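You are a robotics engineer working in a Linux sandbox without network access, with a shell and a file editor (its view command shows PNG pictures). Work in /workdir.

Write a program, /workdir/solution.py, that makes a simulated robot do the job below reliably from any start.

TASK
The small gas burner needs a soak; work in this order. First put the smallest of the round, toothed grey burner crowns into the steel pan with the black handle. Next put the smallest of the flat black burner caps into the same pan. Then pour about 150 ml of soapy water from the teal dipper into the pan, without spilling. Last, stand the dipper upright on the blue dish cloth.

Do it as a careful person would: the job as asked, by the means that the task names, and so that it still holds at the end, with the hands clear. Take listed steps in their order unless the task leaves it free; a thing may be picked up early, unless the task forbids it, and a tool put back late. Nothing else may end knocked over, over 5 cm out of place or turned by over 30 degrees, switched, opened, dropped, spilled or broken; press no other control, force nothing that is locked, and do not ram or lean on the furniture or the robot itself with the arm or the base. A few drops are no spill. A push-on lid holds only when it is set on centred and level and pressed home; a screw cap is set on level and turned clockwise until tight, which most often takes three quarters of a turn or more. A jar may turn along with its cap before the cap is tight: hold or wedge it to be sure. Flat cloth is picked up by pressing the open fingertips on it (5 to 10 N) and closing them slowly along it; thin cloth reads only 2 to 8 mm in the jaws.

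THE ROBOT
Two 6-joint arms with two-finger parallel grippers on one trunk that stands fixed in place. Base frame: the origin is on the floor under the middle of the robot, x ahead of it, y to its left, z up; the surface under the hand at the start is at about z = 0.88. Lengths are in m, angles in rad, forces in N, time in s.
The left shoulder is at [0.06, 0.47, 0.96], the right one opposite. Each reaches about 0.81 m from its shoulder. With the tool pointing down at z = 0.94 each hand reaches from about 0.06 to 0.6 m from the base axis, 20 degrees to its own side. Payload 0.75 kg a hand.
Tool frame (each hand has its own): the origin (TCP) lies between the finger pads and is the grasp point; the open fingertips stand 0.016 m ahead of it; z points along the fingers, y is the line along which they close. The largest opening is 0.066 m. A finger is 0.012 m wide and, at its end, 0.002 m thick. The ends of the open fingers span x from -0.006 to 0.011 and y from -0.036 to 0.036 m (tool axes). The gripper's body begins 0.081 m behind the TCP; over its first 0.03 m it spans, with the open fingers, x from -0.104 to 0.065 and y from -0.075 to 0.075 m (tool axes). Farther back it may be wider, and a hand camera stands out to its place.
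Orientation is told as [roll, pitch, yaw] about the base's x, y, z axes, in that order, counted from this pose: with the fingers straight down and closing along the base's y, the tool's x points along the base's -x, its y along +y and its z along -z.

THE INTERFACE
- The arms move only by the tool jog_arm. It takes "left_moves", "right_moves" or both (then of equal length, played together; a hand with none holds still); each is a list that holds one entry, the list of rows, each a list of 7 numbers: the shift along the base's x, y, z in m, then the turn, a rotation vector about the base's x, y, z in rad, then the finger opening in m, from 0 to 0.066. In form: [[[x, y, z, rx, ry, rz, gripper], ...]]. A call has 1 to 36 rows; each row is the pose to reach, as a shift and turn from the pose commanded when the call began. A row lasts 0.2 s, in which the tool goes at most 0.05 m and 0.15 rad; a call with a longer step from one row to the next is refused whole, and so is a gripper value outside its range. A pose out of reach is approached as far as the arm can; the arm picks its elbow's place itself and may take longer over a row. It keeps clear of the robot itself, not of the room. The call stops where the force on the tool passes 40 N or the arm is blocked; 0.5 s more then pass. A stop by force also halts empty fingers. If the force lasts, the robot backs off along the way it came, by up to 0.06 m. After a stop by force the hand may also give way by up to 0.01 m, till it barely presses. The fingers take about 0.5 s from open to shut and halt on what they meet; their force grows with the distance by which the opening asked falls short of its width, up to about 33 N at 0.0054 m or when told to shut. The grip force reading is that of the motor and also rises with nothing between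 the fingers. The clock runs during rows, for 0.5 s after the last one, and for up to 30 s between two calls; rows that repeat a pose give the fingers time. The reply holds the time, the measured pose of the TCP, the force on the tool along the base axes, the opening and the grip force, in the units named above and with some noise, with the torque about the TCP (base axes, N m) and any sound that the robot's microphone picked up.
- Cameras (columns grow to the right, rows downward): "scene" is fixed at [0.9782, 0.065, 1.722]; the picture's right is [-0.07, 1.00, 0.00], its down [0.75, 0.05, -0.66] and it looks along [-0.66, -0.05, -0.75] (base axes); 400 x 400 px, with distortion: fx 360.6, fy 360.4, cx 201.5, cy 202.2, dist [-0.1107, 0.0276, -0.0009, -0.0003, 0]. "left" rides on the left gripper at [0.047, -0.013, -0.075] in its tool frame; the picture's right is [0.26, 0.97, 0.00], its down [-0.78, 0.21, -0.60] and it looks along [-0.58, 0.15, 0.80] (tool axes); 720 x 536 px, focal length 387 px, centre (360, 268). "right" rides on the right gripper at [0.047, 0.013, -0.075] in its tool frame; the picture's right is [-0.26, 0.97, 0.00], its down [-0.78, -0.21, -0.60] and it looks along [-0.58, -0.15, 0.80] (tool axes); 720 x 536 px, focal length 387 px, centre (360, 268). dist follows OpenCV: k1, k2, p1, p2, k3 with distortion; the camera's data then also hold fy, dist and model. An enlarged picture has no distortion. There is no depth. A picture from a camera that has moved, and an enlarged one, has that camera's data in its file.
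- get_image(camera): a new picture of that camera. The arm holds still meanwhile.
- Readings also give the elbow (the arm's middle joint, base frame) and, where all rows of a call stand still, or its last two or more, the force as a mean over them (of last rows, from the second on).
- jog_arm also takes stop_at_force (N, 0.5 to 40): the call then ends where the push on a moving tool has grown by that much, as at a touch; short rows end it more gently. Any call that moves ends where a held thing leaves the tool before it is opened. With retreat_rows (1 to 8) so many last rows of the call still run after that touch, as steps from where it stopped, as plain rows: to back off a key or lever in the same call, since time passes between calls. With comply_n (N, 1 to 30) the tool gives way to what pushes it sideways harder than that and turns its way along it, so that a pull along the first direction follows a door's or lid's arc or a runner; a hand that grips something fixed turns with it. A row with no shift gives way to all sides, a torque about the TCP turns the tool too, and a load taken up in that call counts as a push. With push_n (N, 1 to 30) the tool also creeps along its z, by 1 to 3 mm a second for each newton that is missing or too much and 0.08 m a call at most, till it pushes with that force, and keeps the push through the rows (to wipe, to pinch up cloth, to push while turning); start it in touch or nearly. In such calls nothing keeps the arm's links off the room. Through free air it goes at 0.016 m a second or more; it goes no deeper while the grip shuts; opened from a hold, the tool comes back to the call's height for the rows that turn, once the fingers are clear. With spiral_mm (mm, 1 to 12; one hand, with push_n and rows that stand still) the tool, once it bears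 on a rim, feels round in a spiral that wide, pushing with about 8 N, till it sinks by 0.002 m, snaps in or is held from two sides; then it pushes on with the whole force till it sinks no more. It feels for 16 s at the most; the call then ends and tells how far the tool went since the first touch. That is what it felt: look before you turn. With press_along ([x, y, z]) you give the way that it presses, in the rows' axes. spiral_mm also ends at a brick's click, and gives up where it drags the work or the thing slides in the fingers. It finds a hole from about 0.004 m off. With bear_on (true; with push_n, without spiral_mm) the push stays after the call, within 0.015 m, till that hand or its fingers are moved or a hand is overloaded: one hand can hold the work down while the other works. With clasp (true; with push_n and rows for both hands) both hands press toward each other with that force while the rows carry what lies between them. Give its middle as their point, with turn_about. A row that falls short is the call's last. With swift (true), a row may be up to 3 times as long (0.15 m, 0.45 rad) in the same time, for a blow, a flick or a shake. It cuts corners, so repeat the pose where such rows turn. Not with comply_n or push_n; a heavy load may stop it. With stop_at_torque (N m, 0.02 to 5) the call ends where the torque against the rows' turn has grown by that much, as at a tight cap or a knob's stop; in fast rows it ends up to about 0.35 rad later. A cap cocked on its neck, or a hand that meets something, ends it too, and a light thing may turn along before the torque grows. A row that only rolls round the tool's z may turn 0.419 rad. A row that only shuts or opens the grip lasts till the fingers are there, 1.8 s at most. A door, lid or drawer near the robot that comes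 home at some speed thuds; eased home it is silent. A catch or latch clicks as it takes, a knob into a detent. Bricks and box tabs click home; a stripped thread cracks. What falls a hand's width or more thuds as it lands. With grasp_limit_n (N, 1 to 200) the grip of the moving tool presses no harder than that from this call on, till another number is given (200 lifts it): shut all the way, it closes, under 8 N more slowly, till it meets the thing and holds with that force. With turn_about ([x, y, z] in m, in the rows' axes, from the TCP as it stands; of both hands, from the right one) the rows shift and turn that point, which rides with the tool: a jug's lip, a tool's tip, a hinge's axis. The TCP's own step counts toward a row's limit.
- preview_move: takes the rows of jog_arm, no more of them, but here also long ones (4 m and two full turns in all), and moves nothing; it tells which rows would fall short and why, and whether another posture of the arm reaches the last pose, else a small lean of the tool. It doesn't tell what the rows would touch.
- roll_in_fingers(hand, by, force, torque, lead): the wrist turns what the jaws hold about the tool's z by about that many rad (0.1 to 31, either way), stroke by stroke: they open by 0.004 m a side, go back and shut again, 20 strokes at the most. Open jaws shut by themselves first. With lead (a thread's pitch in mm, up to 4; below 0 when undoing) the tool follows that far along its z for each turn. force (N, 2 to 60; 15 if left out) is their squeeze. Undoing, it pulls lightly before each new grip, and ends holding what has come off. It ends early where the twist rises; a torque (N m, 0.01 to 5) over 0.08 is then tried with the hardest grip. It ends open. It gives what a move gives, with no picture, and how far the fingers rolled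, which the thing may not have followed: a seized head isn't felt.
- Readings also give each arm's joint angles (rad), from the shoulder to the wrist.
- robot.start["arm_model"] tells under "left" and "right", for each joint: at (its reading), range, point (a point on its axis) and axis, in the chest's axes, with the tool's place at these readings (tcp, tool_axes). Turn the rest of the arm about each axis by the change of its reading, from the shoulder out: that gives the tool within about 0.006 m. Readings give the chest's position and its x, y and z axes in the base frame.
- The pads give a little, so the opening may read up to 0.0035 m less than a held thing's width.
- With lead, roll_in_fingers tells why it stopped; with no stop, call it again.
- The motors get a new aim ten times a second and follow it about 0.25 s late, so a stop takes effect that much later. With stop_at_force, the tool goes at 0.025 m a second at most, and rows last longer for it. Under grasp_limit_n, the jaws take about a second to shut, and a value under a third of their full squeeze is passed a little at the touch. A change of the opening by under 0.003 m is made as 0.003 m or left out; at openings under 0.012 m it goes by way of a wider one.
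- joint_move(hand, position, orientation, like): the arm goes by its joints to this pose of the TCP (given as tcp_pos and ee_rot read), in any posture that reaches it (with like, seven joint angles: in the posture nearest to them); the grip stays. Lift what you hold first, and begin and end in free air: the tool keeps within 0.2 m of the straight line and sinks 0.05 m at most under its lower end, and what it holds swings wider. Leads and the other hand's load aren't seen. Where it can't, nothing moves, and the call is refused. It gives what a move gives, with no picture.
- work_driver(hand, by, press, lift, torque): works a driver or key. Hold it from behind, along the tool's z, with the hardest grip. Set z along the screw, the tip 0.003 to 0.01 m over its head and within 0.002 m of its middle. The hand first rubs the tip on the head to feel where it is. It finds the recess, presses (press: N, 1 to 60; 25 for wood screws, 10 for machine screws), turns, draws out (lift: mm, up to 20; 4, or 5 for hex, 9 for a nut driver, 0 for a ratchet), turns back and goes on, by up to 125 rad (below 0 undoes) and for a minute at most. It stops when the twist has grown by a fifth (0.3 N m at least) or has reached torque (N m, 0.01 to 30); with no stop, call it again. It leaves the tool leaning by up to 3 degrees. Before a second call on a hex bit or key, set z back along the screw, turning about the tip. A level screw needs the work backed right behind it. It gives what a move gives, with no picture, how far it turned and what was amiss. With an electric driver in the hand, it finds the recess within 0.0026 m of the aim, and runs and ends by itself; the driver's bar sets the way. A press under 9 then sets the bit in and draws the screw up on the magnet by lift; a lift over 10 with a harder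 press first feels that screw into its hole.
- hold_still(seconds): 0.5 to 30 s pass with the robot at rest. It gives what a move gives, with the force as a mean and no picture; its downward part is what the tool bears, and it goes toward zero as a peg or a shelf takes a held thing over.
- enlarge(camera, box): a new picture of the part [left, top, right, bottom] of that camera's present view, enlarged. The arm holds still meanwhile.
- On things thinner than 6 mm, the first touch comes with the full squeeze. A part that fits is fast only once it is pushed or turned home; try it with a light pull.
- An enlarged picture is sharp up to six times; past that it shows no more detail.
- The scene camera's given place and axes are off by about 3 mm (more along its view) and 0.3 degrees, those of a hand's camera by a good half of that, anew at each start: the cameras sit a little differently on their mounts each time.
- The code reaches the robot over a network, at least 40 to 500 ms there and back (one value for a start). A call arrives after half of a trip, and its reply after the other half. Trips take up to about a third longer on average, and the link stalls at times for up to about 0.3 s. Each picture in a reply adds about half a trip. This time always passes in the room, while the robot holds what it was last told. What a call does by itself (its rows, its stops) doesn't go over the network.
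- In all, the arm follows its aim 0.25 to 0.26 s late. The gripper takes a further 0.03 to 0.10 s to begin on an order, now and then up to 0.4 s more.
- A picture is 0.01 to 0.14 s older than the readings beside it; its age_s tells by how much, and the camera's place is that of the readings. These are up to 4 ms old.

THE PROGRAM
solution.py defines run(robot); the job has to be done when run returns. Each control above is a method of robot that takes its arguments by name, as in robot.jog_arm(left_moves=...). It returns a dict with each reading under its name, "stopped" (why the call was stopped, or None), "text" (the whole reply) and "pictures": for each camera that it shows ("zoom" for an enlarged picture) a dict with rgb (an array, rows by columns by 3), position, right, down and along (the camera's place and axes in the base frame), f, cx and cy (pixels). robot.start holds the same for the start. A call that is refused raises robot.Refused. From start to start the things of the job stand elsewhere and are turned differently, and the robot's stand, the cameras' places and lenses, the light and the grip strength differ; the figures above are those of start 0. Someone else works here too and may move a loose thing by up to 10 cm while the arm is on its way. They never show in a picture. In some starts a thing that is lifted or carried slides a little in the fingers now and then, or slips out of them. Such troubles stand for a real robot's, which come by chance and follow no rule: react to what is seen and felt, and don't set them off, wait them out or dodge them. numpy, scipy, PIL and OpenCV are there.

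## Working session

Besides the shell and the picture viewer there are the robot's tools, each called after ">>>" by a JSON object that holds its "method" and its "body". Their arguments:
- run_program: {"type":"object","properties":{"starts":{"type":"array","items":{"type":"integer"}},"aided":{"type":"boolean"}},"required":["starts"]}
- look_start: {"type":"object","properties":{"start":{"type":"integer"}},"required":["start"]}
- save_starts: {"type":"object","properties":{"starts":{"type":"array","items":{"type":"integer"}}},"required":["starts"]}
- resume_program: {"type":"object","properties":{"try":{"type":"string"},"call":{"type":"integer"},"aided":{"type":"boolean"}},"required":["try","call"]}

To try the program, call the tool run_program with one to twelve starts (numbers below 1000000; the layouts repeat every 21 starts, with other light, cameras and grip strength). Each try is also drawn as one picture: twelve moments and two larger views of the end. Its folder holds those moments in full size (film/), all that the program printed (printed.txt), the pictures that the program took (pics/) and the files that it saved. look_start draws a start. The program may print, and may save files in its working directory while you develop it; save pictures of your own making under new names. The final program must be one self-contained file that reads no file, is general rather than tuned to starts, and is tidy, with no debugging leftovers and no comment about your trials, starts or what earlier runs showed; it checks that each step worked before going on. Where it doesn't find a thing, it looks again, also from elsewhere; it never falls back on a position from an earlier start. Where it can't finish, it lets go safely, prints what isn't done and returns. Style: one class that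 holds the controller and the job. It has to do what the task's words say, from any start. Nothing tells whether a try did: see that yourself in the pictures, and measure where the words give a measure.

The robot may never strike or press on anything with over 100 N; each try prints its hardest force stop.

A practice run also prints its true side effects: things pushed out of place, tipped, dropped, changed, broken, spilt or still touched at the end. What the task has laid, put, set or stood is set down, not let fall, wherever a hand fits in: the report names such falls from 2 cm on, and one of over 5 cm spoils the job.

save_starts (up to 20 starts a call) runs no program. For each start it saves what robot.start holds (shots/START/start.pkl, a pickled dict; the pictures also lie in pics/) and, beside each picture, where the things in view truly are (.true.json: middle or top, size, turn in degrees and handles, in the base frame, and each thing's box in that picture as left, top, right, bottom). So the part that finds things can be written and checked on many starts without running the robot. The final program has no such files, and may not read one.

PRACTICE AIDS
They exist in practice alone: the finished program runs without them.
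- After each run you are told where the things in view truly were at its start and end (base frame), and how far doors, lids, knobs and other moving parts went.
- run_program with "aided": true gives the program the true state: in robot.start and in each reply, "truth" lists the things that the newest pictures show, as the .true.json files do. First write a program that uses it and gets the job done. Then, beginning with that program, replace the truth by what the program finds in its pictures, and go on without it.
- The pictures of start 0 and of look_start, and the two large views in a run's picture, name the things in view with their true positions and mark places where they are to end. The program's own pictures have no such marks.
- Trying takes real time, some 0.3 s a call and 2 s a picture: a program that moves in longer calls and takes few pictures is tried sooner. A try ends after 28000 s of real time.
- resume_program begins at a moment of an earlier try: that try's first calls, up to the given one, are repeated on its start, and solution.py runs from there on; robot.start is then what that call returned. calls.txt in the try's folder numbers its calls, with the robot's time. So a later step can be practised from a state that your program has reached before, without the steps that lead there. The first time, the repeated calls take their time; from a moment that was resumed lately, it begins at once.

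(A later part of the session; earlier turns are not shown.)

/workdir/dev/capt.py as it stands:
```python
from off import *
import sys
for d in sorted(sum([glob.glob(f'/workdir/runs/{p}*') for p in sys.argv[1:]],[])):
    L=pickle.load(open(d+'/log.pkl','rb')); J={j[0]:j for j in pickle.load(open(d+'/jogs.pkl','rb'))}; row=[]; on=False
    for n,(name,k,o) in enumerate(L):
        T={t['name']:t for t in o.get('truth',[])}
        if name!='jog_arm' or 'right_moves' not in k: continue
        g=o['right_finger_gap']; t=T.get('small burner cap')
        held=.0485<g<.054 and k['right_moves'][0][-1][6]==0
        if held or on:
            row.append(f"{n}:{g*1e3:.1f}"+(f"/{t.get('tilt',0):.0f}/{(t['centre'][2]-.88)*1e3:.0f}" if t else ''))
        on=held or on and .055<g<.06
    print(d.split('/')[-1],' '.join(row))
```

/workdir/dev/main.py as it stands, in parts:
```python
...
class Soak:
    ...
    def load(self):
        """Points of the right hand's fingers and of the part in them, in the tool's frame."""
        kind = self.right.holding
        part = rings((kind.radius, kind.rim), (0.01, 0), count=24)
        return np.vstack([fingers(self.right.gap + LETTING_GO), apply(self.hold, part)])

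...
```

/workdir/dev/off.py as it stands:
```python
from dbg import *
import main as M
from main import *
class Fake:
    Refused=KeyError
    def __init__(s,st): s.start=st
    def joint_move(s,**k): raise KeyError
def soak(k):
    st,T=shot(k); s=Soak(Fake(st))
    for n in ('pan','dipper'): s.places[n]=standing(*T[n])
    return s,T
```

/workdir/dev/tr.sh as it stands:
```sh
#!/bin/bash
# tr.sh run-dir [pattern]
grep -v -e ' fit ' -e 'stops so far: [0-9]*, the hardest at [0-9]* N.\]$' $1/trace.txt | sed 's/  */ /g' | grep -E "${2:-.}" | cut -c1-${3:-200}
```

```bash
cd /workdir/dev; python capt.py 055; for k in 233 200 235; do echo == $k; python capd.py 055_start$k; done
```

```text
055_start109 71:52.4/1/3 72:52.4/1/22 73:52.4/37/36 74:52.4/70/45 76:52.4/70/30 77:52.4/70/26 78:52.4/70/26 79:58.3/70/26 80:58.3/70/26 81:58.3/70/26 82:52.4/69/26 83:52.4/69/48 84:52.4/37/65 85:52.4/29/51 87:52.4/2/46 88:52.4/2/42 89:52.4/2/27 90:58.3/21/17 91:58.3/21/17 92:65.9/21/17
055_start200 69:52.6/0/3 70:52.6/0/21 71:52.6/70/45 73:52.6/70/31 74:52.6/71/27 75:52.6/71/26 76:58.7/71/26 77:58.7/70/26 78:58.7/70/26 79:51.8/70/26 80:51.8/70/43 81:51.8/39/58 82:50.8/30/55 83:50.8/25/47 84:50.8/64/58 85:50.8/10/39 86:50.8/10/17 87:65.7/0/2 140:52.6/0/2 141:52.6/1/19 142:0.0/0/2 176:52.0/0/2 177:52.0/0/24 178:52.0/70/45 180:52.0/70/29 181:52.0/70/29 182:52.0/70/26 183:52.0/70/26 184:52.0/70/26 185:58.1/70/26 186:58.1/68/26 187:58.1/68/26 188:50.9/68/26 189:50.9/68/48 190:50.9/56/58 192:50.9/7/56 193:50.9/7/47 194:50.9/8/34 195:56.9/18/15 196:56.9/18/15 197:65.9/18/15
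055_start204 78:52.0/0/2 79:52.0/1/21 80:52.0/36/32 81:52.0/71/44 83:52.0/71/29 84:52.0/71/26 85:52.0/71/26 86:52.0/71/26 87:58.4/70/26 88:58.4/70/26 89:52.4/70/26 90:52.4/80/36 91:52.4/45/52 92:52.4/21/44 94:52.4/8/52 95:52.4/8/41 96:52.4/8/25 97:58.4/20/16 98:59.2/20/16 99:66.0/20/16
055_start207 87:52.4/0/3 88:52.4/0/16 89:52.4/40/34 90:52.4/70/43 92:52.4/71/30 93:52.4/70/26 94:52.4/71/26 95:52.4/70/27 96:58.5/71/26 97:58.5/71/26 98:50.2/71/26 99:50.2/71/48 100:50.2/54/56 102:50.2/9/47 103:50.2/9/41 104:50.2/9/29 105:50.2/9/25 106:56.0/22/17 107:56.0/22/17 108:65.9/22/17
055_start208 71:52.6/0/2 72:52.6/1/21 73:52.6/41/36 74:52.6/71/38 76:52.6/71/28 77:52.6/71/28 78:52.6/71/26 79:52.6/71/26 80:52.6/69/26 81:58.7/69/26 82:58.7/69/26 83:52.2/69/26 84:52.2/69/44 85:52.2/63/52 87:52.2/5/53 88:52.4/5/43 89:52.2/5/27 90:58.2/22/17 91:58.2/22/17 92:66.0/22/17
055_start215 69:52.5/0/2 70:52.5/1/20 71:52.5/37/36 72:52.5/70/43 74:52.5/69/29 75:52.5/70/26 76:58.5/70/26 77:58.5/70/26 78:51.7/70/26 79:51.7/70/45 80:51.7/53/58 82:51.7/4/47 83:51.7/4/46 84:51.7/4/44 85:51.7/4/29 86:57.8/20/16 87:57.8/20/16 88:65.8/20/16
055_start216 74:52.7/0/2 75:52.7/1/23 76:52.7/38/34 77:52.7/70/41 79:52.7/70/30 80:52.7/70/26 81:52.7/70/26 82:58.6/70/26 83:58.6/70/26 84:50.5/69/26 85:50.5/69/50 86:50.5/39/58 87:50.5/26/49 89:50.2/4/55 90:50.2/3/48 91:50.2/4/37 92:50.2/4/31 93:50.2/2/31 94:56.4/20/16 95:56.4/20/16 96:65.9/20/16
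055_start219 73:52.6/0/3 74:52.6/1/23 75:52.6/41/36 76:52.4/71/42 78:52.4/71/31 79:52.4/71/27 80:52.4/71/26 81:58.4/71/26 82:58.4/71/26 83:58.4/71/26 84:52.2/71/26 85:52.2/71/47 86:52.2/34/55 87:52.2/37/56 89:52.2/3/47 90:52.2/3/39 91:52.2/3/26 92:58.2/22/17 93:58.2/22/17 94:66.0/22/17
055_start233 71:52.5/0/3 72:52.5/1/22 73:52.2/42/33 74:52.2/73/41 76:52.2/73/29 77:52.2/73/26 78:52.2/73/26 79:52.2/72/26 80:52.2/71/26 81:58.1/71/26 82:58.1/71/26 83:52.5/71/26 84:52.5/70/46 85:52.5/59/56 87:52.5/69/49 88:52.5/45/56 89:50.0/4/31 90:50.0/4/8 91:65.9/0/2 111:52.5/0/2 112:52.5/1/21 113:52.5/40/36 114:52.2/72/40 116:52.2/73/28 117:52.2/73/26 118:52.2/73/26 119:52.2/73/26 120:58.1/70/26 121:58.1/70/26 122:1.9/90/27 145:52.5/180/2 146:0.0/180/2 180:52.5/180/2 181:52.5/180/24 182:52.5/140/36 183:52.5/112/40 185:52.5/110/29 186:52.5/110/26 187:58.5/110/26 188:58.5/110/26 189:52.2/110/26 190:52.2/110/47 191:52.2/142/59 192:52.2/150/47 194:52.2/169/49 195:52.2/169/45 196:52.2/169/33 197:58.1/159/17 198:58.1/159/17 199:65.9/159/17
055_start234 71:52.4/0/2 72:52.4/1/24 73:52.4/37/34 74:52.4/70/42 76:52.4/70/29 77:52.4/70/28 78:52.4/72/26 79:58.4/72/26 80:58.4/72/26 81:58.4/72/26 82:50.6/71/26 83:50.6/72/51 84:50.6/47/61 85:50.6/17/46 87:50.6/10/49 88:50.6/10/43 89:50.6/10/29 90:56.6/21/17 91:56.6/21/17 92:65.5/21/17
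055_start235 69:52.5/0/2 70:52.5/0/24 71:52.5/36/37 72:0.0/0/2 102:52.5/0/3 103:52.5/0/23 104:52.5/39/38 105:0.0/0/2 137:52.5/0/2 138:0.0/0/2 170:52.5/0/2 171:52.5/0/25 172:52.5/38/35 173:52.5/69/39 175:52.5/70/27 176:52.5/70/31 177:52.5/70/27 178:52.5/70/26 179:52.5/70/26 180:52.5/70/26 181:58.4/70/26 182:58.4/70/26 183:58.4/70/26 184:52.5/70/27 185:52.5/70/46 186:52.5/54/56 188:52.5/16/37 189:52.5/13/34 190:52.5/12/42 191:52.5/12/36 192:52.5/11/27 193:58.4/23/17 194:58.4/23/17 195:66.1/23/17
055_start241 69:52.5/1/3 70:52.5/1/23 71:52.5/34/34 72:52.5/71/47 74:52.5/70/29 75:52.5/70/26 76:58.5/70/26 77:58.5/70/26 78:58.5/70/26 79:50.4/70/29 80:51.0/84/44 81:51.0/64/56 83:50.7/26/49 84:50.7/26/47 85:50.7/26/32 86:56.7/19/16 87:56.7/19/16 88:65.7/19/16
== 233
055_start233
  71: gap 52.5 tilt 0 h 3 in tool [0. 0. 0.] pan 0/0
  72: gap 52.5 tilt 1 h 22 in tool [ 0.3 -1.2 -0.2] pan 0/0
  73: gap 52.2 tilt 42 h 33 in tool [-4.8 -0.7  2.5] pan 0/0
  74: gap 52.2 tilt 73 h 41 in tool [-4.4 -6.1  1.2] pan 0/0
  76: gap 52.2 tilt 73 h 29 in tool [-4.6 -6.7  1. ] pan 0/0
  77: gap 52.2 tilt 73 h 26 in tool [-3.8 -6.4  0.9] pan 0/0
  78: gap 52.2 tilt 73 h 26 in tool [-4.4 -6.1  1.3] pan 3/-1
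  79: gap 52.2 tilt 72 h 26 in tool [-4.2 -6.6  0.9] pan 3/-1
  80: gap 52.2 tilt 71 h 26 in tool [-4.5 -6.5  0.9] pan 3/-2
  81: gap 58.1 tilt 71 h 26 in tool [-9.7 -9.  -3.8] pan 3/-2
  82: gap 58.1 tilt 71 h 26 in tool [-7.1 -5.4 -9.5] pan 3/-2
  83: gap 52.5 tilt 71 h 26 in tool [-6.7 -6.4 -9.9] pan 4/-2
  84: gap 52.5 tilt 70 h 46 in tool [-6.4 -6.  -9.5] pan 4/-2
  85: gap 52.5 tilt 59 h 56 in tool [ -2.4  -6.1 -10.4] pan 4/-2
  87: gap 52.5 tilt 69 h 49 in tool [-7.  -5.5 -9.9] pan 4/-2
  88: gap 52.5 tilt 45 h 56 in tool [-7.7 -0.9 -9.9] pan 4/-2
  89: gap 50.0 tilt 4 h 31 in tool [-9.6 -1.3 -7.5] pan 4/-2
  90: gap 50.0 tilt 4 h 8 in tool [-10.1  -1.6  -7.1] pan 4/-2
  91: gap 65.9 tilt 0 h 2 in tool [-13.7  -1.1  -2.8] pan 4/-2
  111: gap 52.5 tilt 0 h 2 in tool [0. 0. 0.] pan 4/-2
  112: gap 52.5 tilt 1 h 21 in tool [ 1.1 -0.4 -0.2] pan 4/-2
  113: gap 52.5 tilt 40 h 36 in tool [-2.4 -0.2 -0.1] pan 4/-2
  114: gap 52.2 tilt 72 h 40 in tool [-3.7 -5.6  0.6] pan 4/-2
  116: gap 52.2 tilt 73 h 28 in tool [-3.6 -5.9 -0.1] pan 4/-2
  117: gap 52.2 tilt 73 h 26 in tool [-3.  -5.2 -0.2] pan 7/-2
  118: gap 52.2 tilt 73 h 26 in tool [-3.7 -5.3  0.6] pan 9/-3
  119: gap 52.2 tilt 73 h 26 in tool [-3.6 -5.7  0.3] pan 9/-3
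  120: gap 58.1 tilt 70 h 26 in tool [-11.1  -4.5  -5.7] pan 9/-3
  121: gap 58.1 tilt 70 h 26 in tool [ -3.4  -2.9 -11.7] pan 9/-3
  122: gap 1.9 tilt 90 h 27 in tool [ 22.5  -1.8 -33.3] pan 9/-3
  145: gap 52.5 tilt 180 h 2 in tool [0. 0. 0.] pan 9/-3
  146: gap 0.0 tilt 180 h 2 in tool [ 2.1 -0.  26.8] pan 9/-3
  180: gap 52.5 tilt 180 h 2 in tool [0. 0. 0.] pan 9/-3
  181: gap 52.5 tilt 180 h 24 in tool [ 0.8 -0.9 -0.3] pan 9/-3
  182: gap 52.5 tilt 140 h 36 in tool [-4.8 -0.   0.2] pan 9/-3
  183: gap 52.5 tilt 112 h 40 in tool [-4.7 -5.8 -1.3] pan 9/-3
  185: gap 52.5 tilt 110 h 29 in tool [-4.9 -5.6 -1.2] pan 9/-3
  186: gap 52.5 tilt 110 h 26 in tool [-4.4 -6.  -1.3] pan 10/-3
  187: gap 58.5 tilt 110 h 26 in tool [-4.  -5.7 -2.3] pan 10/-3
  188: gap 58.5 tilt 110 h 26 in tool [ -3.3  -4.7 -10.8] pan 10/-3
  189: gap 52.2 tilt 110 h 26 in tool [ -3.2  -5.5 -10.6] pan 10/-3
  190: gap 52.2 tilt 110 h 47 in tool [ -3.7  -5.6 -11.3] pan 10/-4
  191: gap 52.2 tilt 142 h 59 in tool [ -4.3   0.7 -10.7] pan 10/-4
  192: gap 52.2 tilt 150 h 47 in tool [  1.7  -1.6 -10.9] pan 10/-4
  194: gap 52.2 tilt 169 h 49 in tool [ -0.1  -3.8 -10.3] pan 10/-4
  195: gap 52.2 tilt 169 h 45 in tool [ -0.2  -4.5 -10. ] pan 10/-4
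  196: gap 52.2 tilt 169 h 33 in tool [ -0.4  -4.6 -10.6] pan 10/-4
  197: gap 58.1 tilt 159 h 17 in tool [20.3 -4.8  9.4] pan 10/-4
  198: gap 58.1 tilt 159 h 17 in tool [ 21.7  -3.4 112.5] pan 10/-4
  199: gap 65.9 tilt 159 h 17 in tool [ 21.5  -4.8 113.5] pan 10/-4
== 200
055_start200
  69: gap 52.6 tilt 0 h 3 in tool [0. 0. 0.] pan 0/0
  70: gap 52.6 tilt 0 h 21 in tool [-0.4 -0.4  0.5] pan 0/0
  71: gap 52.6 tilt 70 h 45 in tool [-4.3 -6.  -5.9] pan 0/0
  73: gap 52.6 tilt 70 h 31 in tool [-4.6 -6.1 -5.5] pan 0/0
  74: gap 52.6 tilt 71 h 27 in tool [-4.3 -6.4 -5.4] pan 1/-2
  75: gap 52.6 tilt 71 h 26 in tool [-4.1 -6.2 -5.1] pan 2/-3
  76: gap 58.7 tilt 71 h 26 in tool [-3.9 -6.2 -5. ] pan 2/-3
  77: gap 58.7 tilt 70 h 26 in tool [  0.8  -8.  -14.4] pan 2/-3
  78: gap 58.7 tilt 70 h 26 in tool [ -1.1  -6.  -14.6] pan 2/-3
  79: gap 51.8 tilt 70 h 26 in tool [ -1.3  -5.8 -14.2] pan 2/-3
  80: gap 51.8 tilt 70 h 43 in tool [ -1.1  -5.9 -15. ] pan 2/-3
  81: gap 51.8 tilt 39 h 58 in tool [ -0.8   2.  -14.9] pan 2/-3
  82: gap 50.8 tilt 30 h 55 in tool [  5.7  -2.9 -16.2] pan 2/-3
  83: gap 50.8 tilt 25 h 47 in tool [  2.8   2.  -16.1] pan 2/-3
  84: gap 50.8 tilt 64 h 58 in tool [ -2.1  -0.7 -16.3] pan 2/-3
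  85: gap 50.8 tilt 10 h 39 in tool [  1.5   0.1 -10.7] pan 2/-3
  86: gap 50.8 tilt 10 h 17 in tool [  2.3   0.2 -10.2] pan 2/-3
  87: gap 65.7 tilt 0 h 2 in tool [-5.1 -0.1  1.7] pan 2/-3
  140: gap 52.6 tilt 0 h 2 in tool [0. 0. 0.] pan 2/-3
  141: gap 52.6 tilt 1 h 19 in tool [ 0.3 -0.7 -0.3] pan 2/-3
  142: gap 0.0 tilt 0 h 2 in tool [-12.6  -4.1  24. ] pan 2/-3
  176: gap 52.0 tilt 0 h 2 in tool [0. 0. 0.] pan 2/-3
  177: gap 52.0 tilt 0 h 24 in tool [-0.2 -0.6  0.1] pan 2/-3
  178: gap 52.0 tilt 70 h 45 in tool [-3.  -5.9 -8. ] pan 2/-3
  180: gap 52.0 tilt 70 h 29 in tool [-3.1 -5.4 -8.9] pan 2/-3
  181: gap 52.0 tilt 70 h 29 in tool [-3.4 -5.3 -8.9] pan 2/-3
  182: gap 52.0 tilt 70 h 26 in tool [-2.9 -5.2 -8.7] pan 2/-3
  183: gap 52.0 tilt 70 h 26 in tool [-2.8 -5.2 -9. ] pan 2/-3
  184: gap 52.0 tilt 70 h 26 in tool [-2.9 -5.2 -8.9] pan 2/-4
  185: gap 58.1 tilt 70 h 26 in tool [-2.4 -5.1 -8.8] pan 2/-4
  186: gap 58.1 tilt 68 h 26 in tool [  2.5  -8.7 -26.6] pan 2/-4
  187: gap 58.1 tilt 68 h 26 in tool [ -0.5  -4.2 -23.2] pan 2/-4
  188: gap 50.9 tilt 68 h 26 in tool [ -0.2  -5.4 -23.4] pan 2/-4
  189: gap 50.9 tilt 68 h 48 in tool [ -0.8  -5.2 -23.1] pan 2/-4
  190: gap 50.9 tilt 56 h 58 in tool [  3.1  -5.3 -24.1] pan 2/-4
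  192: gap 50.9 tilt 7 h 56 in tool [ -0.4   2.5 -17.2] pan 2/-4
  193: gap 50.9 tilt 7 h 47 in tool [ -0.8   2.6 -17. ] pan 2/-4
  194: gap 50.9 tilt 8 h 34 in tool [ -0.6   3.1 -16.7] pan 2/-4
  195: gap 56.9 tilt 18 h 15 in tool [1.3 4.2 1.4] pan 2/-4
  196: gap 56.9 tilt 18 h 15 in tool [-15.8  -6.1 108.1] pan 2/-4
  197: gap 65.9 tilt 18 h 15 in tool [-15.7  -5.4 109.2] pan 2/-4
== 235
055_start235
  69: gap 52.5 tilt 0 h 2 in tool [0. 0. 0.] pan 0/0
  70: gap 52.5 tilt 0 h 24 in tool [-0.1 -0.4 -0.7] pan 0/0
  71: gap 52.5 tilt 36 h 37 in tool [-0.  -0.8 -0.3] pan 0/0
  72: gap 0.0 tilt 0 h 2 in tool [46.4  1.1 21. ] pan 0/0
  102: gap 52.5 tilt 0 h 3 in tool [0. 0. 0.] pan 0/0
  103: gap 52.5 tilt 0 h 23 in tool [-0.2 -0.5  0.8] pan 0/0
  104: gap 52.5 tilt 39 h 38 in tool [ 0.2 -0.3  1. ] pan 0/0
  105: gap 0.0 tilt 0 h 2 in tool [27.2 10.4 29.5] pan 0/0
  137: gap 52.5 tilt 0 h 2 in tool [0. 0. 0.] pan 0/0
  138: gap 0.0 tilt 0 h 2 in tool [-8.5  2.1 21.1] pan 0/0
  170: gap 52.5 tilt 0 h 2 in tool [0. 0. 0.] pan 0/0
  171: gap 52.5 tilt 0 h 25 in tool [0.2 0.3 0.1] pan 0/0
  172: gap 52.5 tilt 38 h 35 in tool [ 0.1  0.4 -0.3] pan 0/0
  173: gap 52.5 tilt 69 h 39 in tool [0.  0.6 0.2] pan 0/0
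  175: gap 52.5 tilt 70 h 27 in tool [ 0.5  0.  -0.5] pan 0/0
  176: gap 52.5 tilt 70 h 31 in tool [ 0.4  0.5 -0.8] pan 0/0
  177: gap 52.5 tilt 70 h 27 in tool [ 0.   0.3 -0.1] pan 0/0
  178: gap 52.5 tilt 70 h 26 in tool [ 0.2  0.2 -0.2] pan 0/0
  179: gap 52.5 tilt 70 h 26 in tool [ 0.2 -0.  -0.5] pan 2/0
  180: gap 52.5 tilt 70 h 26 in tool [ 0.6  0.5 -1. ] pan 2/0
  181: gap 58.4 tilt 70 h 26 in tool [ 0.3 -0.8 -0.6] pan 2/0
  182: gap 58.4 tilt 70 h 26 in tool [-0.8 -2.4 -8.8] pan 2/0
  183: gap 58.4 tilt 70 h 26 in tool [ 1.  -0.3 -8.5] pan 2/0
  184: gap 52.5 tilt 70 h 27 in tool [ 0.8  0.5 -8.9] pan 3/1
  185: gap 52.5 tilt 70 h 46 in tool [ 1.1  0.  -9. ] pan 3/1
  186: gap 52.5 tilt 54 h 56 in tool [ 0.4  0.3 -8.6] pan 3/1
  188: gap 52.5 tilt 16 h 37 in tool [ 0.9 -0.6 -8.9] pan 8/5
  189: gap 52.5 tilt 13 h 34 in tool [ 1.  -0.1 -8.5] pan 8/5
  190: gap 52.5 tilt 12 h 42 in tool [ 1.3 -1.  -8.1] pan 8/5
  191: gap 52.5 tilt 12 h 36 in tool [ 0.7 -0.5 -9. ] pan 8/5
  192: gap 52.5 tilt 11 h 27 in tool [ 1.3 -0.2 -8.4] pan 8/5
  193: gap 58.4 tilt 23 h 17 in tool [4.2 5.6 2.7] pan 9/3
  194: gap 58.4 tilt 23 h 17 in tool [ -7.5 -16.3  98.6] pan 9/3
  195: gap 66.1 tilt 23 h 17 in tool [ -9.1 -17.4 100.3] pan 9/3
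```

```bash
cd /workdir/dev; ./tr.sh ../runs/055_start200 'take_deeper|plan_p|plan_setting|grip|move|follow|check_place|lies_in|put_back|!!|>>|sight|look_for|travel' 220 | awk '/plan_prop/{f=1} f' | head -90
```

```text
 [71-70 t148 c0.0] plan_propping() -> [..] 
 [71-71 t156] follow at [ 0.4439 -0.2046 0.9325] miss [ 0.4 -0.6 2.9] q3 1.74 gap 0.0526
 [72-72 t156 c0.2] look_for(pan, [ 0.4398 -0.0785 0.88 ], 0.12) -> True err [ 1.5 -18.5 -0. ] yaw -2.3
 [72-72 t156 c0.2] check_place(pan, 0.006) -> None 
 [73-73 t159] follow at [ 0.4421 -0.1722 0.9185] miss [-0.5 -0.2 0.8] q3 1.71 gap 0.0526
 [73-73 t159 c0.0] move(right, <[ 0.4426 -0.172 0.9176] y-88 l41.3>, 0.4, 0.002) -> None miss [-0.5 -0.2 0.8] [0.3 0.3 0.1] F [-12.3, -8.0, -0.2] m 0.75
 [74-74 t161] follow at [ 0.4445 -0.1654 0.9146] miss [ 2.2 -1.4 -0. ] q3 1.70 gap 0.0526
 [75-75 t163] follow at [ 0.4428 -0.1642 0.9142] miss [ 0.5 -0.1 -0.5] q3 1.70 gap 0.0526
 [74-75 t163 c0.0] move(right, <[ 0.4423 -0.164 0.9146] y-88 l41.3>, 0.3, 0.0015) -> None miss [ 0.5 -0.1 -0.5] [-0.3 0. -0.2] F [-8.0, -6.4, 0.6] m 0.74
 [76-76 t165 c0.0] grip(right, 0.0586) -> None gap 0.0587 F [-2.0, -1.3, -0.9] z 0.9144
 [77-78 t168 c0.0] move(right, <[ 0.4418 -0.1564 0.9086] y-88 l41.3>, 0.3, 0.002) -> None miss [0.9 0.4 0.3] [-0. -0.3 -0.1] F [-9.1, -5.1, 2.3] m 0.72
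 [79-79 t170 c0.0] grip(right, 0) -> None gap 0.0518 F [-4.7, -3.8, 3.4] z 0.9088
 [80-80 t173] follow at [ 0.4411 -0.2055 0.926 ] miss [-2.4 -1.5 -3.6] q3 1.76 gap 0.0518
 [80-80 t173 c0.0] move(right, <[ 0.4435 -0.204 0.9296] y-88 l41.3>, 0.6) -> None miss [-2.4 -1.5 -3.6] [-0.4 0.2 0.6] F [10.8, 5.5, -5.2] m 0.80
 [71-80 t173 c0.4] take_deeper() -> None 
 [81-80 t173 c0.7] plan_setting() -> <[ 0.4512 -0.0556 0.9086] y61 l25.8> 
 [81-82 t187] follow at [ 0.4381 -0.204 0.9361] miss [-3. 1.5 -0.8] q3 1.74 gap 0.0508
 [81-82 t187] set_in_pan(cap) !! the cap has slid in the hand
[55-82 t187] put_in_pan(cap) !! the cap has slid in the hand
 [83-85 t207] follow at [ 0.4819 -0.3722 0.9205] miss [-0. 0.3 -1.3] q3 1.34 gap 0.0508
 [86-86 t210] follow at [ 0.4805 -0.3724 0.8982] miss [-1.5 0.1 -0.6] q3 1.38 gap 0.0508
 [86-86 t210 c0.0] move(right, <[ 0.482 -0.3725 0.8988] y-105 l28.7>, 0.3) -> None miss [-1.5 0.1 -0.6] [-0.1 0.2 -0. ] F [3.7, 2.3, 4.7] m 0.57
 [87-87 t212 c0.0] grip(right, 0.066) -> None gap 0.0657 F [-1.5, -1.1, 3.8] z 0.8972
 [83-87 t212 c0.1] put_back() -> None 
 [88-88 t216 c0.0] move(right, <[ 0.4925 -0.3259 0.9846] y-105 l29.1>, 0.5) -> None miss [ 0.6 -0.5 -0.5] [ 0.3 -0. 0.4] F [-19.7, -11.5, -5.8] m 0.25
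 [89-89 t222 c0.0] travel(right, <[ 0.26 -0.4701 1.13 ] y180 l0.0>) -> None miss [-0.6 -0.3 2.2] [-0.1 0.1 -0.2] F [8.5, 1.9, 10.4] m 0.29
 [90-90 t224 c0.0] grip(right, 0.066) -> None gap 0.0657 F [7.8, 0.8, 7.8] z 1.1318
 [91-91 t224 c0.1] look_for(pan, [ 0.4398 -0.0785 0.88 ], 0.02) -> True err [ 0.5 -19.9 0. ] yaw -3.8
 [92-92 t224 c0.1] look_for(cap, [ 0.4802 -0.3749 0.88 ], 0.02) -> True err [ 0.6 -21.7 0. ] yaw 0.0
 [93-93 t229 c0.0] travel(right, <[ 0.4042 -0.393 1.0703] y-167 l8.6>) -> None miss [-0.1 -0. -1. ] [-0.1 0.1 -0.2] F [-11.9, -4.6, -4.7] m 0.70
 [94-94 t229 c0.2] sight(right, cap) -> True err [ 0.1 -20.8 -0.6] yaw -0.1 dq [-0.9 0.1 -0.3 2. 1.1 0. ] T [ 1.3 -20.3 -0.6] m [ 1. -0.3 0.1]
 [95-94 t229 c0.0] plan_pinch(cap) -> <[0.0015 0.0057 0.012 ] y-105 l28.6> 
 [95-95 t236 c0.0] travel(right, <[ 0.4826 -0.3691 1.0014] y-105 l28.6>) -> None miss [-0. 0.5 4. ] [0.1 0. 0. ] F [13.5, 6.3, 4.3] m 0.28
 [96-96 t238 c0.0] move(right, <[ 0.4826 -0.3691 1.0014] y-105 l28.6>, 0.5, 0.003) -> None miss [-0.6 0.3 -1. ] [0.1 0.1 0. ] F [16.4, 9.0, 4.3] m 0.30
 [97-97 t238 c0.2] sight(right, cap) -> True err [ -0.4 -20.4 -0.2] yaw -0.0 dq [-0.9 0.1 -0.3 2. 1.1 -0. ] T [ 1.3 -20.2 -0.7] m [ 1. -0.3 0.2]
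 [98-98 t241 c0.0] move(right, <[ 0.4822 -0.3686 0.9518] y-105 l28.6>, 0.5, 0.003) -> None miss [-0.1 -0.1 -2.5] [0.1 0.1 0. ] F [4.8, 1.2, 6.5] m 0.44
 [99-99 t241 c0.1] sight(right, cap) -> False err [-100.4 -20.4 -0.2] yaw -0.0 dq [-0.9 0.1 -0.3 2. 1.1 -0. ] T [ 1.3 -20.2 -0.7] m [ 1. -0.3 0.2]
 [100-100 t241 c0.0] look_for(cap, [ 0.4806 -0.3744 0.8798], 0.02) -> False err [-100.4 -20.4 -0.2] yaw -0.0
 [90-100 t241] pick(cap) !! the cap is not where it was
[90-100 t241] put_in_pan(cap) !! the cap is not where it was
 [101-101 t246 c0.0] move(right, <[ 0.4923 -0.322 1.037 ] y-108 l28.6>, 0.5) -> None miss [ 1.1 -0.4 -0.4] [-0.1 -0.2 0. ] F [-22.9, -14.4, -9.3] m 0.09
 [102-102 t252 c0.0] travel(right, <[ 0.26 -0.4701 1.13 ] y180 l0.0>) -> None miss [-1. -0.6 -0.9] [-0. 0.1 -0.3] F [8.1, 1.2, 8.6] m 0.29
 [103-103 t254 c0.0] grip(right, 0.066) -> None gap 0.0657 F [8.7, 0.9, 7.1] z 1.1291
 [104-104 t254 c0.1] look_for(pan, [ 0.4397 -0.0735 0.88 ], 0.02) -> True err [ 0.5 -19.9 0. ] yaw -4.3
 [105-105 t254 c0.0] look_for(cap, [ 0.4806 -0.3744 0.8798], 0.02) -> False err [-100.4 -20.4 -0.2] yaw -0.0
 [107-107 t254 c0.1] look_for(cap, [ 0.5821 -0.3749 0.883 ], 0.0265) -> True err [ 0.8 -21.8 0. ] yaw -0.0
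 [108-108 t260 c0.0] travel(right, <[ 0.5038 -0.3899 1.0703] y-170 l8.6>) -> None miss [-0.8 0.2 1.4] [-0. 0. 0.1] F [-15.2, -5.1, -7.3] m 0.60
 [109-109 t260 c0.3] sight(right, cap) -> True err [ 0.3 -21.5 -0.2] yaw -0.0 dq [-0.9 0.1 -0.3 2. 1.1 0. ] T [ 1.5 -20.5 -0.7] m [ 0.9 -0.2 0.2]
 [110-109 t260 c0.1] plan_pinch(cap) -> <[ 0.0015 -0.0057 0.012 ] y105 l28.6> 
 [110-110 t269 c0.0] travel(right, <[ 0.5828 -0.3812 1.0018] y105 l28.6>) -> None miss [ 1. 1.2 -2.6] [-0.1 0.2 -0.3] F [34.4, 1.4, 6.6] m 0.32
 [111-111 t270 c0.0] move(right, <[ 0.5828 -0.3812 1.0018] y105 l28.6>, 0.5, 0.003) -> None miss [-0.6 -1. -0.2] [-0. -0.1 0.2] F [33.6, 2.2, 6.3] m 0.33
 [112-112 t270 c0.3] sight(right, cap) -> True err [ -0. -21.9 0.1] yaw 0.0 dq [-0.9 0.1 -0.3 2. 1.1 -0. ] T [ 1.8 -20.6 -0.7] m [ 1. -0.2 0.1]
 [113-113 t274 c0.0] move(right, <[ 0.5825 -0.3816 0.9522] y105 l28.6>, 0.5, 0.003) -> None miss [ 0.9 -0.1 1.6] [ 0.1 -0.1 -0. ] F [27.4, 0.5, 4.1] m 0.39
 [114-114 t274 c0.2] sight(right, cap) -> True err [ -0. -21.4 -0.1] yaw -0.0 dq [-0.9 0.1 -0.3 2. 1.1 -0. ] T [ 1.9 -20.7 -0.8] m [ 1. -0.1 0. ]
 [115-115 t277 c0.0] move(right, <[ 0.5825 -0.3811 0.9119] y105 l28.6>, 0.5, 0.003) -> None miss [-1.3 1. -0.1] [-0.4 0.1 0.1] F [-2.2, -1.1, 3.7] m 0.38
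 [116-116 t277 c0.2] sight(right, cap) -> True err [ -0.3 -21.3 -0.1] yaw -0.1 dq [-0.9 0.1 -0.3 2.1 1.1 0. ] T [ 2.1 -20.8 -1. ] m [ 1. -0. -0.]
 [117-118 t281 c0.0] move(right, <[ 0.5823 -0.381 0.9079] y105 l28.6>, 0.3, 0.0012) -> None miss [-0.2 0. 0.4] [-0.3 0. -0.2] F [5.2, 0.0, -5.7] m 0.38
 [119-119 t283 c0.0] move(right, <[ 0.5823 -0.381 0.8919] y105 l28.6>, 0.3) -> None miss [ 2.5 2.1 12.9] [ 0.5 -1.4 0.6] F [-0.2, -0.9, 12.0] m 0.37
 [120-120 t285 c0.0] move(right, <[ 0.5823 -0.381 0.8919] y105 l28.6>, 0.3) -> None miss [ 3.2 2.2 11.8] [ 0.9 -1.8 0.6] F [5.0, -0.4, 19.4] m 0.37
 [121-121 t287 c0.0] grip(right, 0) -> None gap 0.0 F [8.1, -1.0, 20.5] z 0.8987
 [122-122 t290 c0.0] grip(right, 0.066) -> None gap 0.0653 F [15.0, 0.4, 21.2] z 0.8998
 [103-122 t290] pick(cap) !! the fingers missed the cap
[103-122 t290] put_in_pan(cap) !! the fingers missed the cap
 [123-123 t293 c0.0] move(right, <[ 0.595 -0.4273 0.9871] y104 l29.3>, 0.5) -> None miss [ -0.5 -2.5 -21.6] [-0.9 1.7 0.8] F [-6.5, 1.1, 0.3] m 0.30
 [124-124 t300 c0.0] travel(right, <[ 0.26 -0.4701 1.13 ] y180 l0.0>) -> None miss [-0.3 0.8 2.3] [ 0.3 0. -0.2] F [9.2, 1.6, 8.3] m 0.29
 [125-125 t302 c0.0] grip(right, 0.066) -> None gap 0.0661 F [8.4, 1.5, 7.0] z 1.1323
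 [126-126 t302 c0.1] look_for(pan, [ 0.4397 -0.0736 0.88 ], 0.02) -> True err [ 0.4 -19.9 0. ] yaw -3.8
 [127-127 t302 c0.1] look_for(cap, [ 0.5807 -0.3753 0.8799], 0.02) -> True err [ 1.2 -22.1 0. ] yaw -0.0
 [128-128 t307 c0.0] travel(right, <[ 0.4931 -0.3939 1.0703] y-170 l8.6>) -> None miss [-0.6 -0.2 0.2] [-0.3 0.1 -0.1] F [-15.8, -4.6, -6.9] m 0.62
 [129-129 t307 c0.3] sight(right, cap) -> True err [ 0.9 -21.3 -0.4] yaw -0.0 dq [-0.9 0.1 -0.3 2.1 1.1 0.1] T [ 2.1 -20.9 -1.1] m [ 1. -0. 0.]
 [130-129 t307 c0.1] plan_pinch(cap) -> <[0. 0.0059 0.012 ] y-90 l28.6> 
 [130-130 t315 c0.0] travel(right, <[ 0.5709 -0.3734 1.0016] y-90 l28.6>) -> None miss [ 1. 0.1 -3.3] [0.1 0.4 0.2] F [32.8, 15.2, 6.8] m 0.22
 [131-131 t317 c0.0] move(right, <[ 0.5709 -0.3734 1.0016] y-90 l28.6>, 0.5, 0.003) -> None miss [ 0.7 -0.5 -1.5] [-0. -0. -0.2] F [25.1, 11.2, 3.9] m 0.22
 [132-132 t317 c0.3] sight(right, cap) -> True err [ 0.9 -21.6 -0.1] yaw 0.0 dq [-0.9 0.1 -0.3 2.1 1.1 0.1] T [ 2.1 -20.9 -1. ] m [ 1. -0. 0.]
 [133-134 t322 c0.0] move(right, <[ 0.5709 -0.3737 0.9519] y-90 l28.6>, 0.5, 0.003) -> None miss [-0.6 1.4 -1.1] [0.2 0. 0.1] F [6.5, 3.7, 7.0] m 0.36
 [135-135 t322 c0.2] sight(right, cap) -> True err [ 0.8 -21.3 -0.1] yaw 0.0 dq [-0.9 0.1 -0.3 2.1 1.1 0. ] T [ 2.2 -20.9 -1. ] m [ 1. -0. 0.]
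 [136-136 t325 c0.0] move(right, <[ 0.5708 -0.3733 0.9119] y-90 l28.6>, 0.5, 0.003) -> None miss [-0.1 -0.1 1.1] [-0.1 0.1 -0. ] F [5.7, 3.8, 4.9] m 0.34
 [137-137 t325 c0.2] sight(right, cap) -> True err [ 0.6 -21.6 -0.4] yaw 0.0 dq [-0.9 0.1 -0.3 2.1 1.1 -0. ] T [ 2.3 -20.8 -1.1] m [ 1. -0.1 0.1]
 [138-138 t327 c0.0] move(right, <[ 0.5706 -0.3737 0.9076] y-90 l28.6>, 0.3, 0.0012) -> None miss [0. 0.2 0.6] [-0.1 0. 0. ] F [-2.6, -0.8, 4.5] m 0.34
 [139-139 t329 c0.0] move(right, <[ 0.5706 -0.3737 0.8916] y-90 l28.6>, 0.3) -> None miss [0.2 0.3 3.5] [ 0.1 -0.4 -0.1] F [16.9, 8.7, 14.4] m 0.34
 [140-140 t331 c0.0] grip(right, 0) -> None gap 0.0526 F [16.3, 9.7, 13.2] z 0.8955
 [141-141 t333] follow at [ 0.57 -0.3724 0.9117] miss [-0.8 1. -8.8] q3 0.93 gap 0.0526
 [141-141 t333 c0.0] move(right, <[ 0.5708 -0.3734 0.9205] y-90 l28.7>, 0.6, None) -> None miss [-0.8 1. -8.8] [ 0.3 0.8 -0. ] F [-0.8, 0.7, -8.4] m 0.34
 [142-141 t333 c0.0] plan_propping() -> [..] 
 >> 142 stopped in row 10 (right hand): the held thing left the tool; the commanded pose is now the measured one ['stopped in row 10 (right hand): the held thing left the tool; the commanded pose is now the measured one'
 [142-142 t337] take_deeper() !! the cap slipped out of the hand
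[125-142 t337] put_in_pan(cap) !! the cap slipped out of the hand
 [143-143 t340 c0.0] move(right, <[ 0.5667 -0.3277 1.0107] y-64 l27.2>, 0.5) -> None miss [ 2.3 -1.1 4.2] [-0.4 -0.5 0. ] F [-19.6, -11.9, -6.0] m 0.00
 [144-145 t351 c0.0] travel(right, <[ 0.26 -0.4701 1.13 ] y180 l0.0>) -> None miss [-1.8 2.6 0.5] [-0.1 0.6 -0.5] F [9.3, 2.3, 9.4] m 0.28
 [146-146 t353 c0.0] grip(right, 0.066) -> None gap 0.0659 F [5.1, 0.4, 6.7] z 1.1303
```

```bash
cd /workdir/dev; python - <<'EOF'
import pickle,numpy as np
L=pickle.load(open('../runs/055_start200/log.pkl','rb'))
last=None
for n,(name,k,o) in enumerate(L):
    T={t['name']:t for t in o.get('truth',[])}
    s=T.get('soap bar'); c=T.get('small burner cap')
    if s:
        v=(tuple(np.round(s['centre'],3)),round(s['yaw']))
        if v!=last: print(n,name,v,o['right_tcp_pos'],o['right_ee_rot'],c and c['centre'])
        last=v
EOF
./tr.sh ../runs/055_start235 'take_deeper|plan_setting|grip|move|follow|check_place|lies_in|put_back|!!|>>|low_way' 220 | tail -22
```

```text
17 jog_arm ((np.float64(0.659), np.float64(-0.357), np.float64(0.893)), -36) [0.3936, -0.3953, 1.0677] [-0.005, -0.196, 0.224] [0.48, -0.354, 0.882]
119 jog_arm ((np.float64(0.661), np.float64(-0.355), np.float64(0.893)), -37) [0.5834, -0.3563, 0.9014] [0.033, 0.462, -1.267] [0.581, -0.354, 0.882]
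120 jog_arm ((np.float64(0.662), np.float64(-0.355), np.float64(0.893)), -37) [0.5841, -0.3564, 0.9003] [0.044, 0.468, -1.264] [0.581, -0.354, 0.882]
121 jog_arm ((np.float64(0.665), np.float64(-0.354), np.float64(0.893)), -41) [0.5822, -0.3571, 0.8954] [0.021, 0.471, -1.297] [0.601, -0.347, 0.882]
 [178-180 t424 c0.0] move(right, <[ 0.3941 -0.1064 0.9136] y-119 l41.2>, 0.3, 0.0015) -> None miss [0.9 1.2 0.8] [ 0.1 -0.3 0.2] F [4.3, 3.1, 5.2] m 0.93
 [181-181 t426 c0.0] grip(right, 0.0585) -> None gap 0.0584 F [-3.9, -2.0, -1.5] z 0.9142
 [182-183 t429 c0.0] move(right, <[ 0.3972 -0.1001 0.9086] y-119 l41.2>, 0.3, 0.002) -> None miss [ 0.3 0.5 -0.2] [-0.1 -0.1 0.1] F [-9.4, -7.1, 0.8] m 0.90
 [184-184 t431 c0.0] grip(right, 0) -> None gap 0.0525 F [-9.0, -4.3, 1.6] z 0.9095
 [185-185 t434] follow at [ 0.3737 -0.1419 0.9287] miss [-0.9 -0.7 0.1] q3 2.13 gap 0.0525
 [185-185 t434 c0.0] move(right, <[ 0.3746 -0.1413 0.9286] y-119 l41.2>, 0.6) -> None miss [-0.9 -0.7 0.1] [-0.1 0.1 -0.1] F [9.0, 9.2, -4.7] m 0.88
 [172-185 t434 c0.3] take_deeper() -> None 
 [186-185 t434 c0.7] plan_setting() -> <[ 0.4602 -0.0289 0.9088] y4 l17.2> 
 [186-185 t434 c0.1] low_way(<[ 0.4407 -0.0304 0.9288] y4 l17.2>) -> . low 24 of 51
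 [186-186 t439] follow at [ 0.3744 -0.1421 0.9398] miss [ 0.8 -0.1 1.5] q3 2.12 gap 0.0525
 [187-187 t439 c0.1] check_place(pan, 0.006) -> None 
 [188-188 t445] follow at [ 0.4264 -0.0176 0.9211] miss [-14.3 12.8 -7.6] q3 0.97 gap 0.0525
 [189-189 t448] follow at [ 0.4554 -0.0263 0.9177] miss [-4.8 2.6 -6.1] q3 0.89 gap 0.0525
 [190-190 t449] follow at [ 0.4611 -0.0275 0.9258] miss [0.9 1.4 2.1] q3 0.86 gap 0.0525
 [191-191 t451] follow at [ 0.4589 -0.0306 0.9194] miss [-1.3 -1.7 -4.4] q3 0.90 gap 0.0525
 [189-191 t451 c0.0] move(right, <[ 0.4602 -0.0289 0.9238] y4 l17.2>, 0.5, 0.002) -> None miss [-1.3 -1.7 -4.4] [-0.5 0.3 0.2] F [17.6, 24.2, 0.6] m 0.38
 [192-192 t453] follow at [ 0.4598 -0.0289 0.9116] miss [-0.4 -0. 2.9] q3 0.94 gap 0.0525
 [192-192 t453 c0.0] move(right, <[ 0.4602 -0.0289 0.9088] y4 l17.2>, 0.3, 0.003) -> None miss [-0.4 -0. 2.9] [ 0.4 -0.4 -0.1] F [3.2, 5.5, 6.0] m 0.38
 [193-193 t455 c0.0] grip(right, 0.0585) -> None gap 0.0584 F [2.5, 3.1, 1.2] z 0.9117
 [194-194 t460 c0.0] move(right, <[ 0.4407 -0.0517 1.0088] y4 l17.2>, 0.4) -> None miss [ 3.7 1.4 -2.6] [-0.1 0.3 -0.1] F [1.2, 0.9, -8.3] m 0.48
 [195-195 t461 c0.0] grip(right, 0.066) -> None gap 0.0661 F [0.5, -0.5, -7.7] z 1.0072
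 [195-199 t473 c0.4] lies_in_pan(cap) -> True err [4. 5. 3.] yaw 0.0 true rel [26.1 -6. 1. ] tilt 23 pan [ 0.4329 -0.029 0.88 ]
```

```bash
cd /workdir/dev; for d in ../runs/055_* ../runs/054_*; do echo -n "$(basename $d): "; ./tr.sh $d 'plan_setting|follow|check_place' 220 | awk '/plan_setting/{s=$0; f=1; next} f==1&&/check_place/{f=2; next} f==2&&/follow/{sub(/.*miss/,"miss"); sub(/gap.*/,""); sub(/.*\] y/,"y",s); printf "%s %s | ", s, $0; f=0}'; echo; done; python - <<'EOF'
import pickle,numpy as np
L=pickle.load(open('/workdir/runs/055_start235/log.pkl','rb'))
for n in range(186,193):
    name,k,o=L[n]; print(n,name,o['right_tcp_pos'],o['right_force'],o['right_joint angles'],o.get('stopped'))
print(np.round(np.array(L[188][1]['right_moves'][0]),3))
J={j[0]:j for j in pickle.load(open('/workdir/runs/055_start235/jogs.pkl','rb'))}
j=J[188]; print(j[3],j[4]); print(np.round(j[6],3)); print(j[7],j[8])
EOF
```

```text
055_start109: y35 l8.6>  miss [-0.1 2.3 1.6] q3 0.89  | y65 l25.8>  miss [ 0.5 -0.3 -1.2] q3 1.31  | 
055_start200: y31 l8.6>  miss [1.8 0.1 2.6] q3 1.01  | y61 l25.8>  miss [-0.2 -2.1 0.4] q3 1.49  | y31 l21.5>  miss [-1. 2.5 2.4] q3 1.22  | 
055_start204: y39 l21.5>  miss [-0.5 -1.8 6.8] q3 0.73  | y84 l30.1>  miss [ 3.5 -1.5 4.4] q3 0.85  | 
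055_start207: y66 l12.9>  miss [-1. -0.1 1.8] q3 0.76  | y35 l21.5>  miss [-1.5 1.6 -0. ] q3 0.99  | 
055_start208: y66 l12.9>  miss [-0. 0.9 4.2] q3 0.79  | y21 l21.5>  miss [0.3 0.5 3.8] q3 0.96  | 
055_start215: y62 l8.6>  miss [ 0.6 -0.1 0.7] q3 1.03  | y32 l25.8>  miss [-1.9 1.8 -2.2] q3 1.38  | 
055_start216: y38 l21.5>  miss [0.5 1.3 7.9] q3 0.56  | y83 l30.1>  miss [0.1 1.3 1.8] q3 0.73  | 
055_start219: y62 l8.6>  miss [ 2.3 -0.8 1.4] q3 0.98  | y62 l25.8>  miss [-0.5 0.5 3. ] q3 1.34  | 
055_start233: y63 l8.6>  miss [ 2.5 -0.2 4.3] q3 0.95  | y33 l25.8>  miss [-0.5 -1. -0.9] q3 1.24  | y63 l17.2>  miss [-2.2 0.7 -2.1] q3 1.07  | 
055_start234: y32 l12.9>  miss [0.3 0.1 1.4] q3 1.11  | y77 l21.5>  miss [ 2.6 -2. 0.1] q3 1.22  | 
055_start235: y64 l12.9>  miss [-0.9 0.4 -1.5] q3 1.05  | y4 l17.2>  miss [-14.3 12.8 -7.6] q3 0.97  | 
055_start241: y33 l8.6>  miss [-1.4 -2. 2.1] q3 1.04  | y3 l17.2>  miss [-2.2 0.6 -2.4] q3 1.13  | 
054_start228: y66 l12.9>  miss [-2.3 2.5 5.1] q3 0.74  | y35 l21.5>  miss [-0.7 2.1 -1.7] q3 1.03  | 
054_start237: y38 l21.5>  miss [-0.1 1.9 4.5] q3 0.63  | y39 l30.1>  miss [-2.6 2.5 -0.1] q3 0.91  | 
054_start243: y62 l8.6>  miss [-0.3 0.1 2. ] q3 1.25  | y92 l21.5>  miss [ 3.9 -4.8 1. ] q3 1.42  | 
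054_start247: y66 l12.9>  miss [ 0.5 -0.8 -2.8] q3 0.74  | y66 l21.5>  miss [-3.2 6.7 2.5] q3 0.96  | 
054_start58: y36 l12.9>  miss [-1.1 0.3 -3.7] q3 0.78  | y96 l25.8>  miss [-3.1 1.3 0.7] q3 0.94  | 
054_start62: y63 l8.6>  miss [-0.8 -0.2 0.8] q3 1.33  | y64 l21.5>  miss [-0. -0.5 -0.4] q3 1.55  | 
186 jog_arm [0.3662, -0.1445, 0.9405] [1.9, 4.0, -6.3] [0.726, 0.038, 0.0, 2.115, 0.602, 0.365, -2.032] NoneTraceback (most recent call last):
  File "<stdin>", line 4, in <module>
KeyError: 'right_tcp_pos'
```

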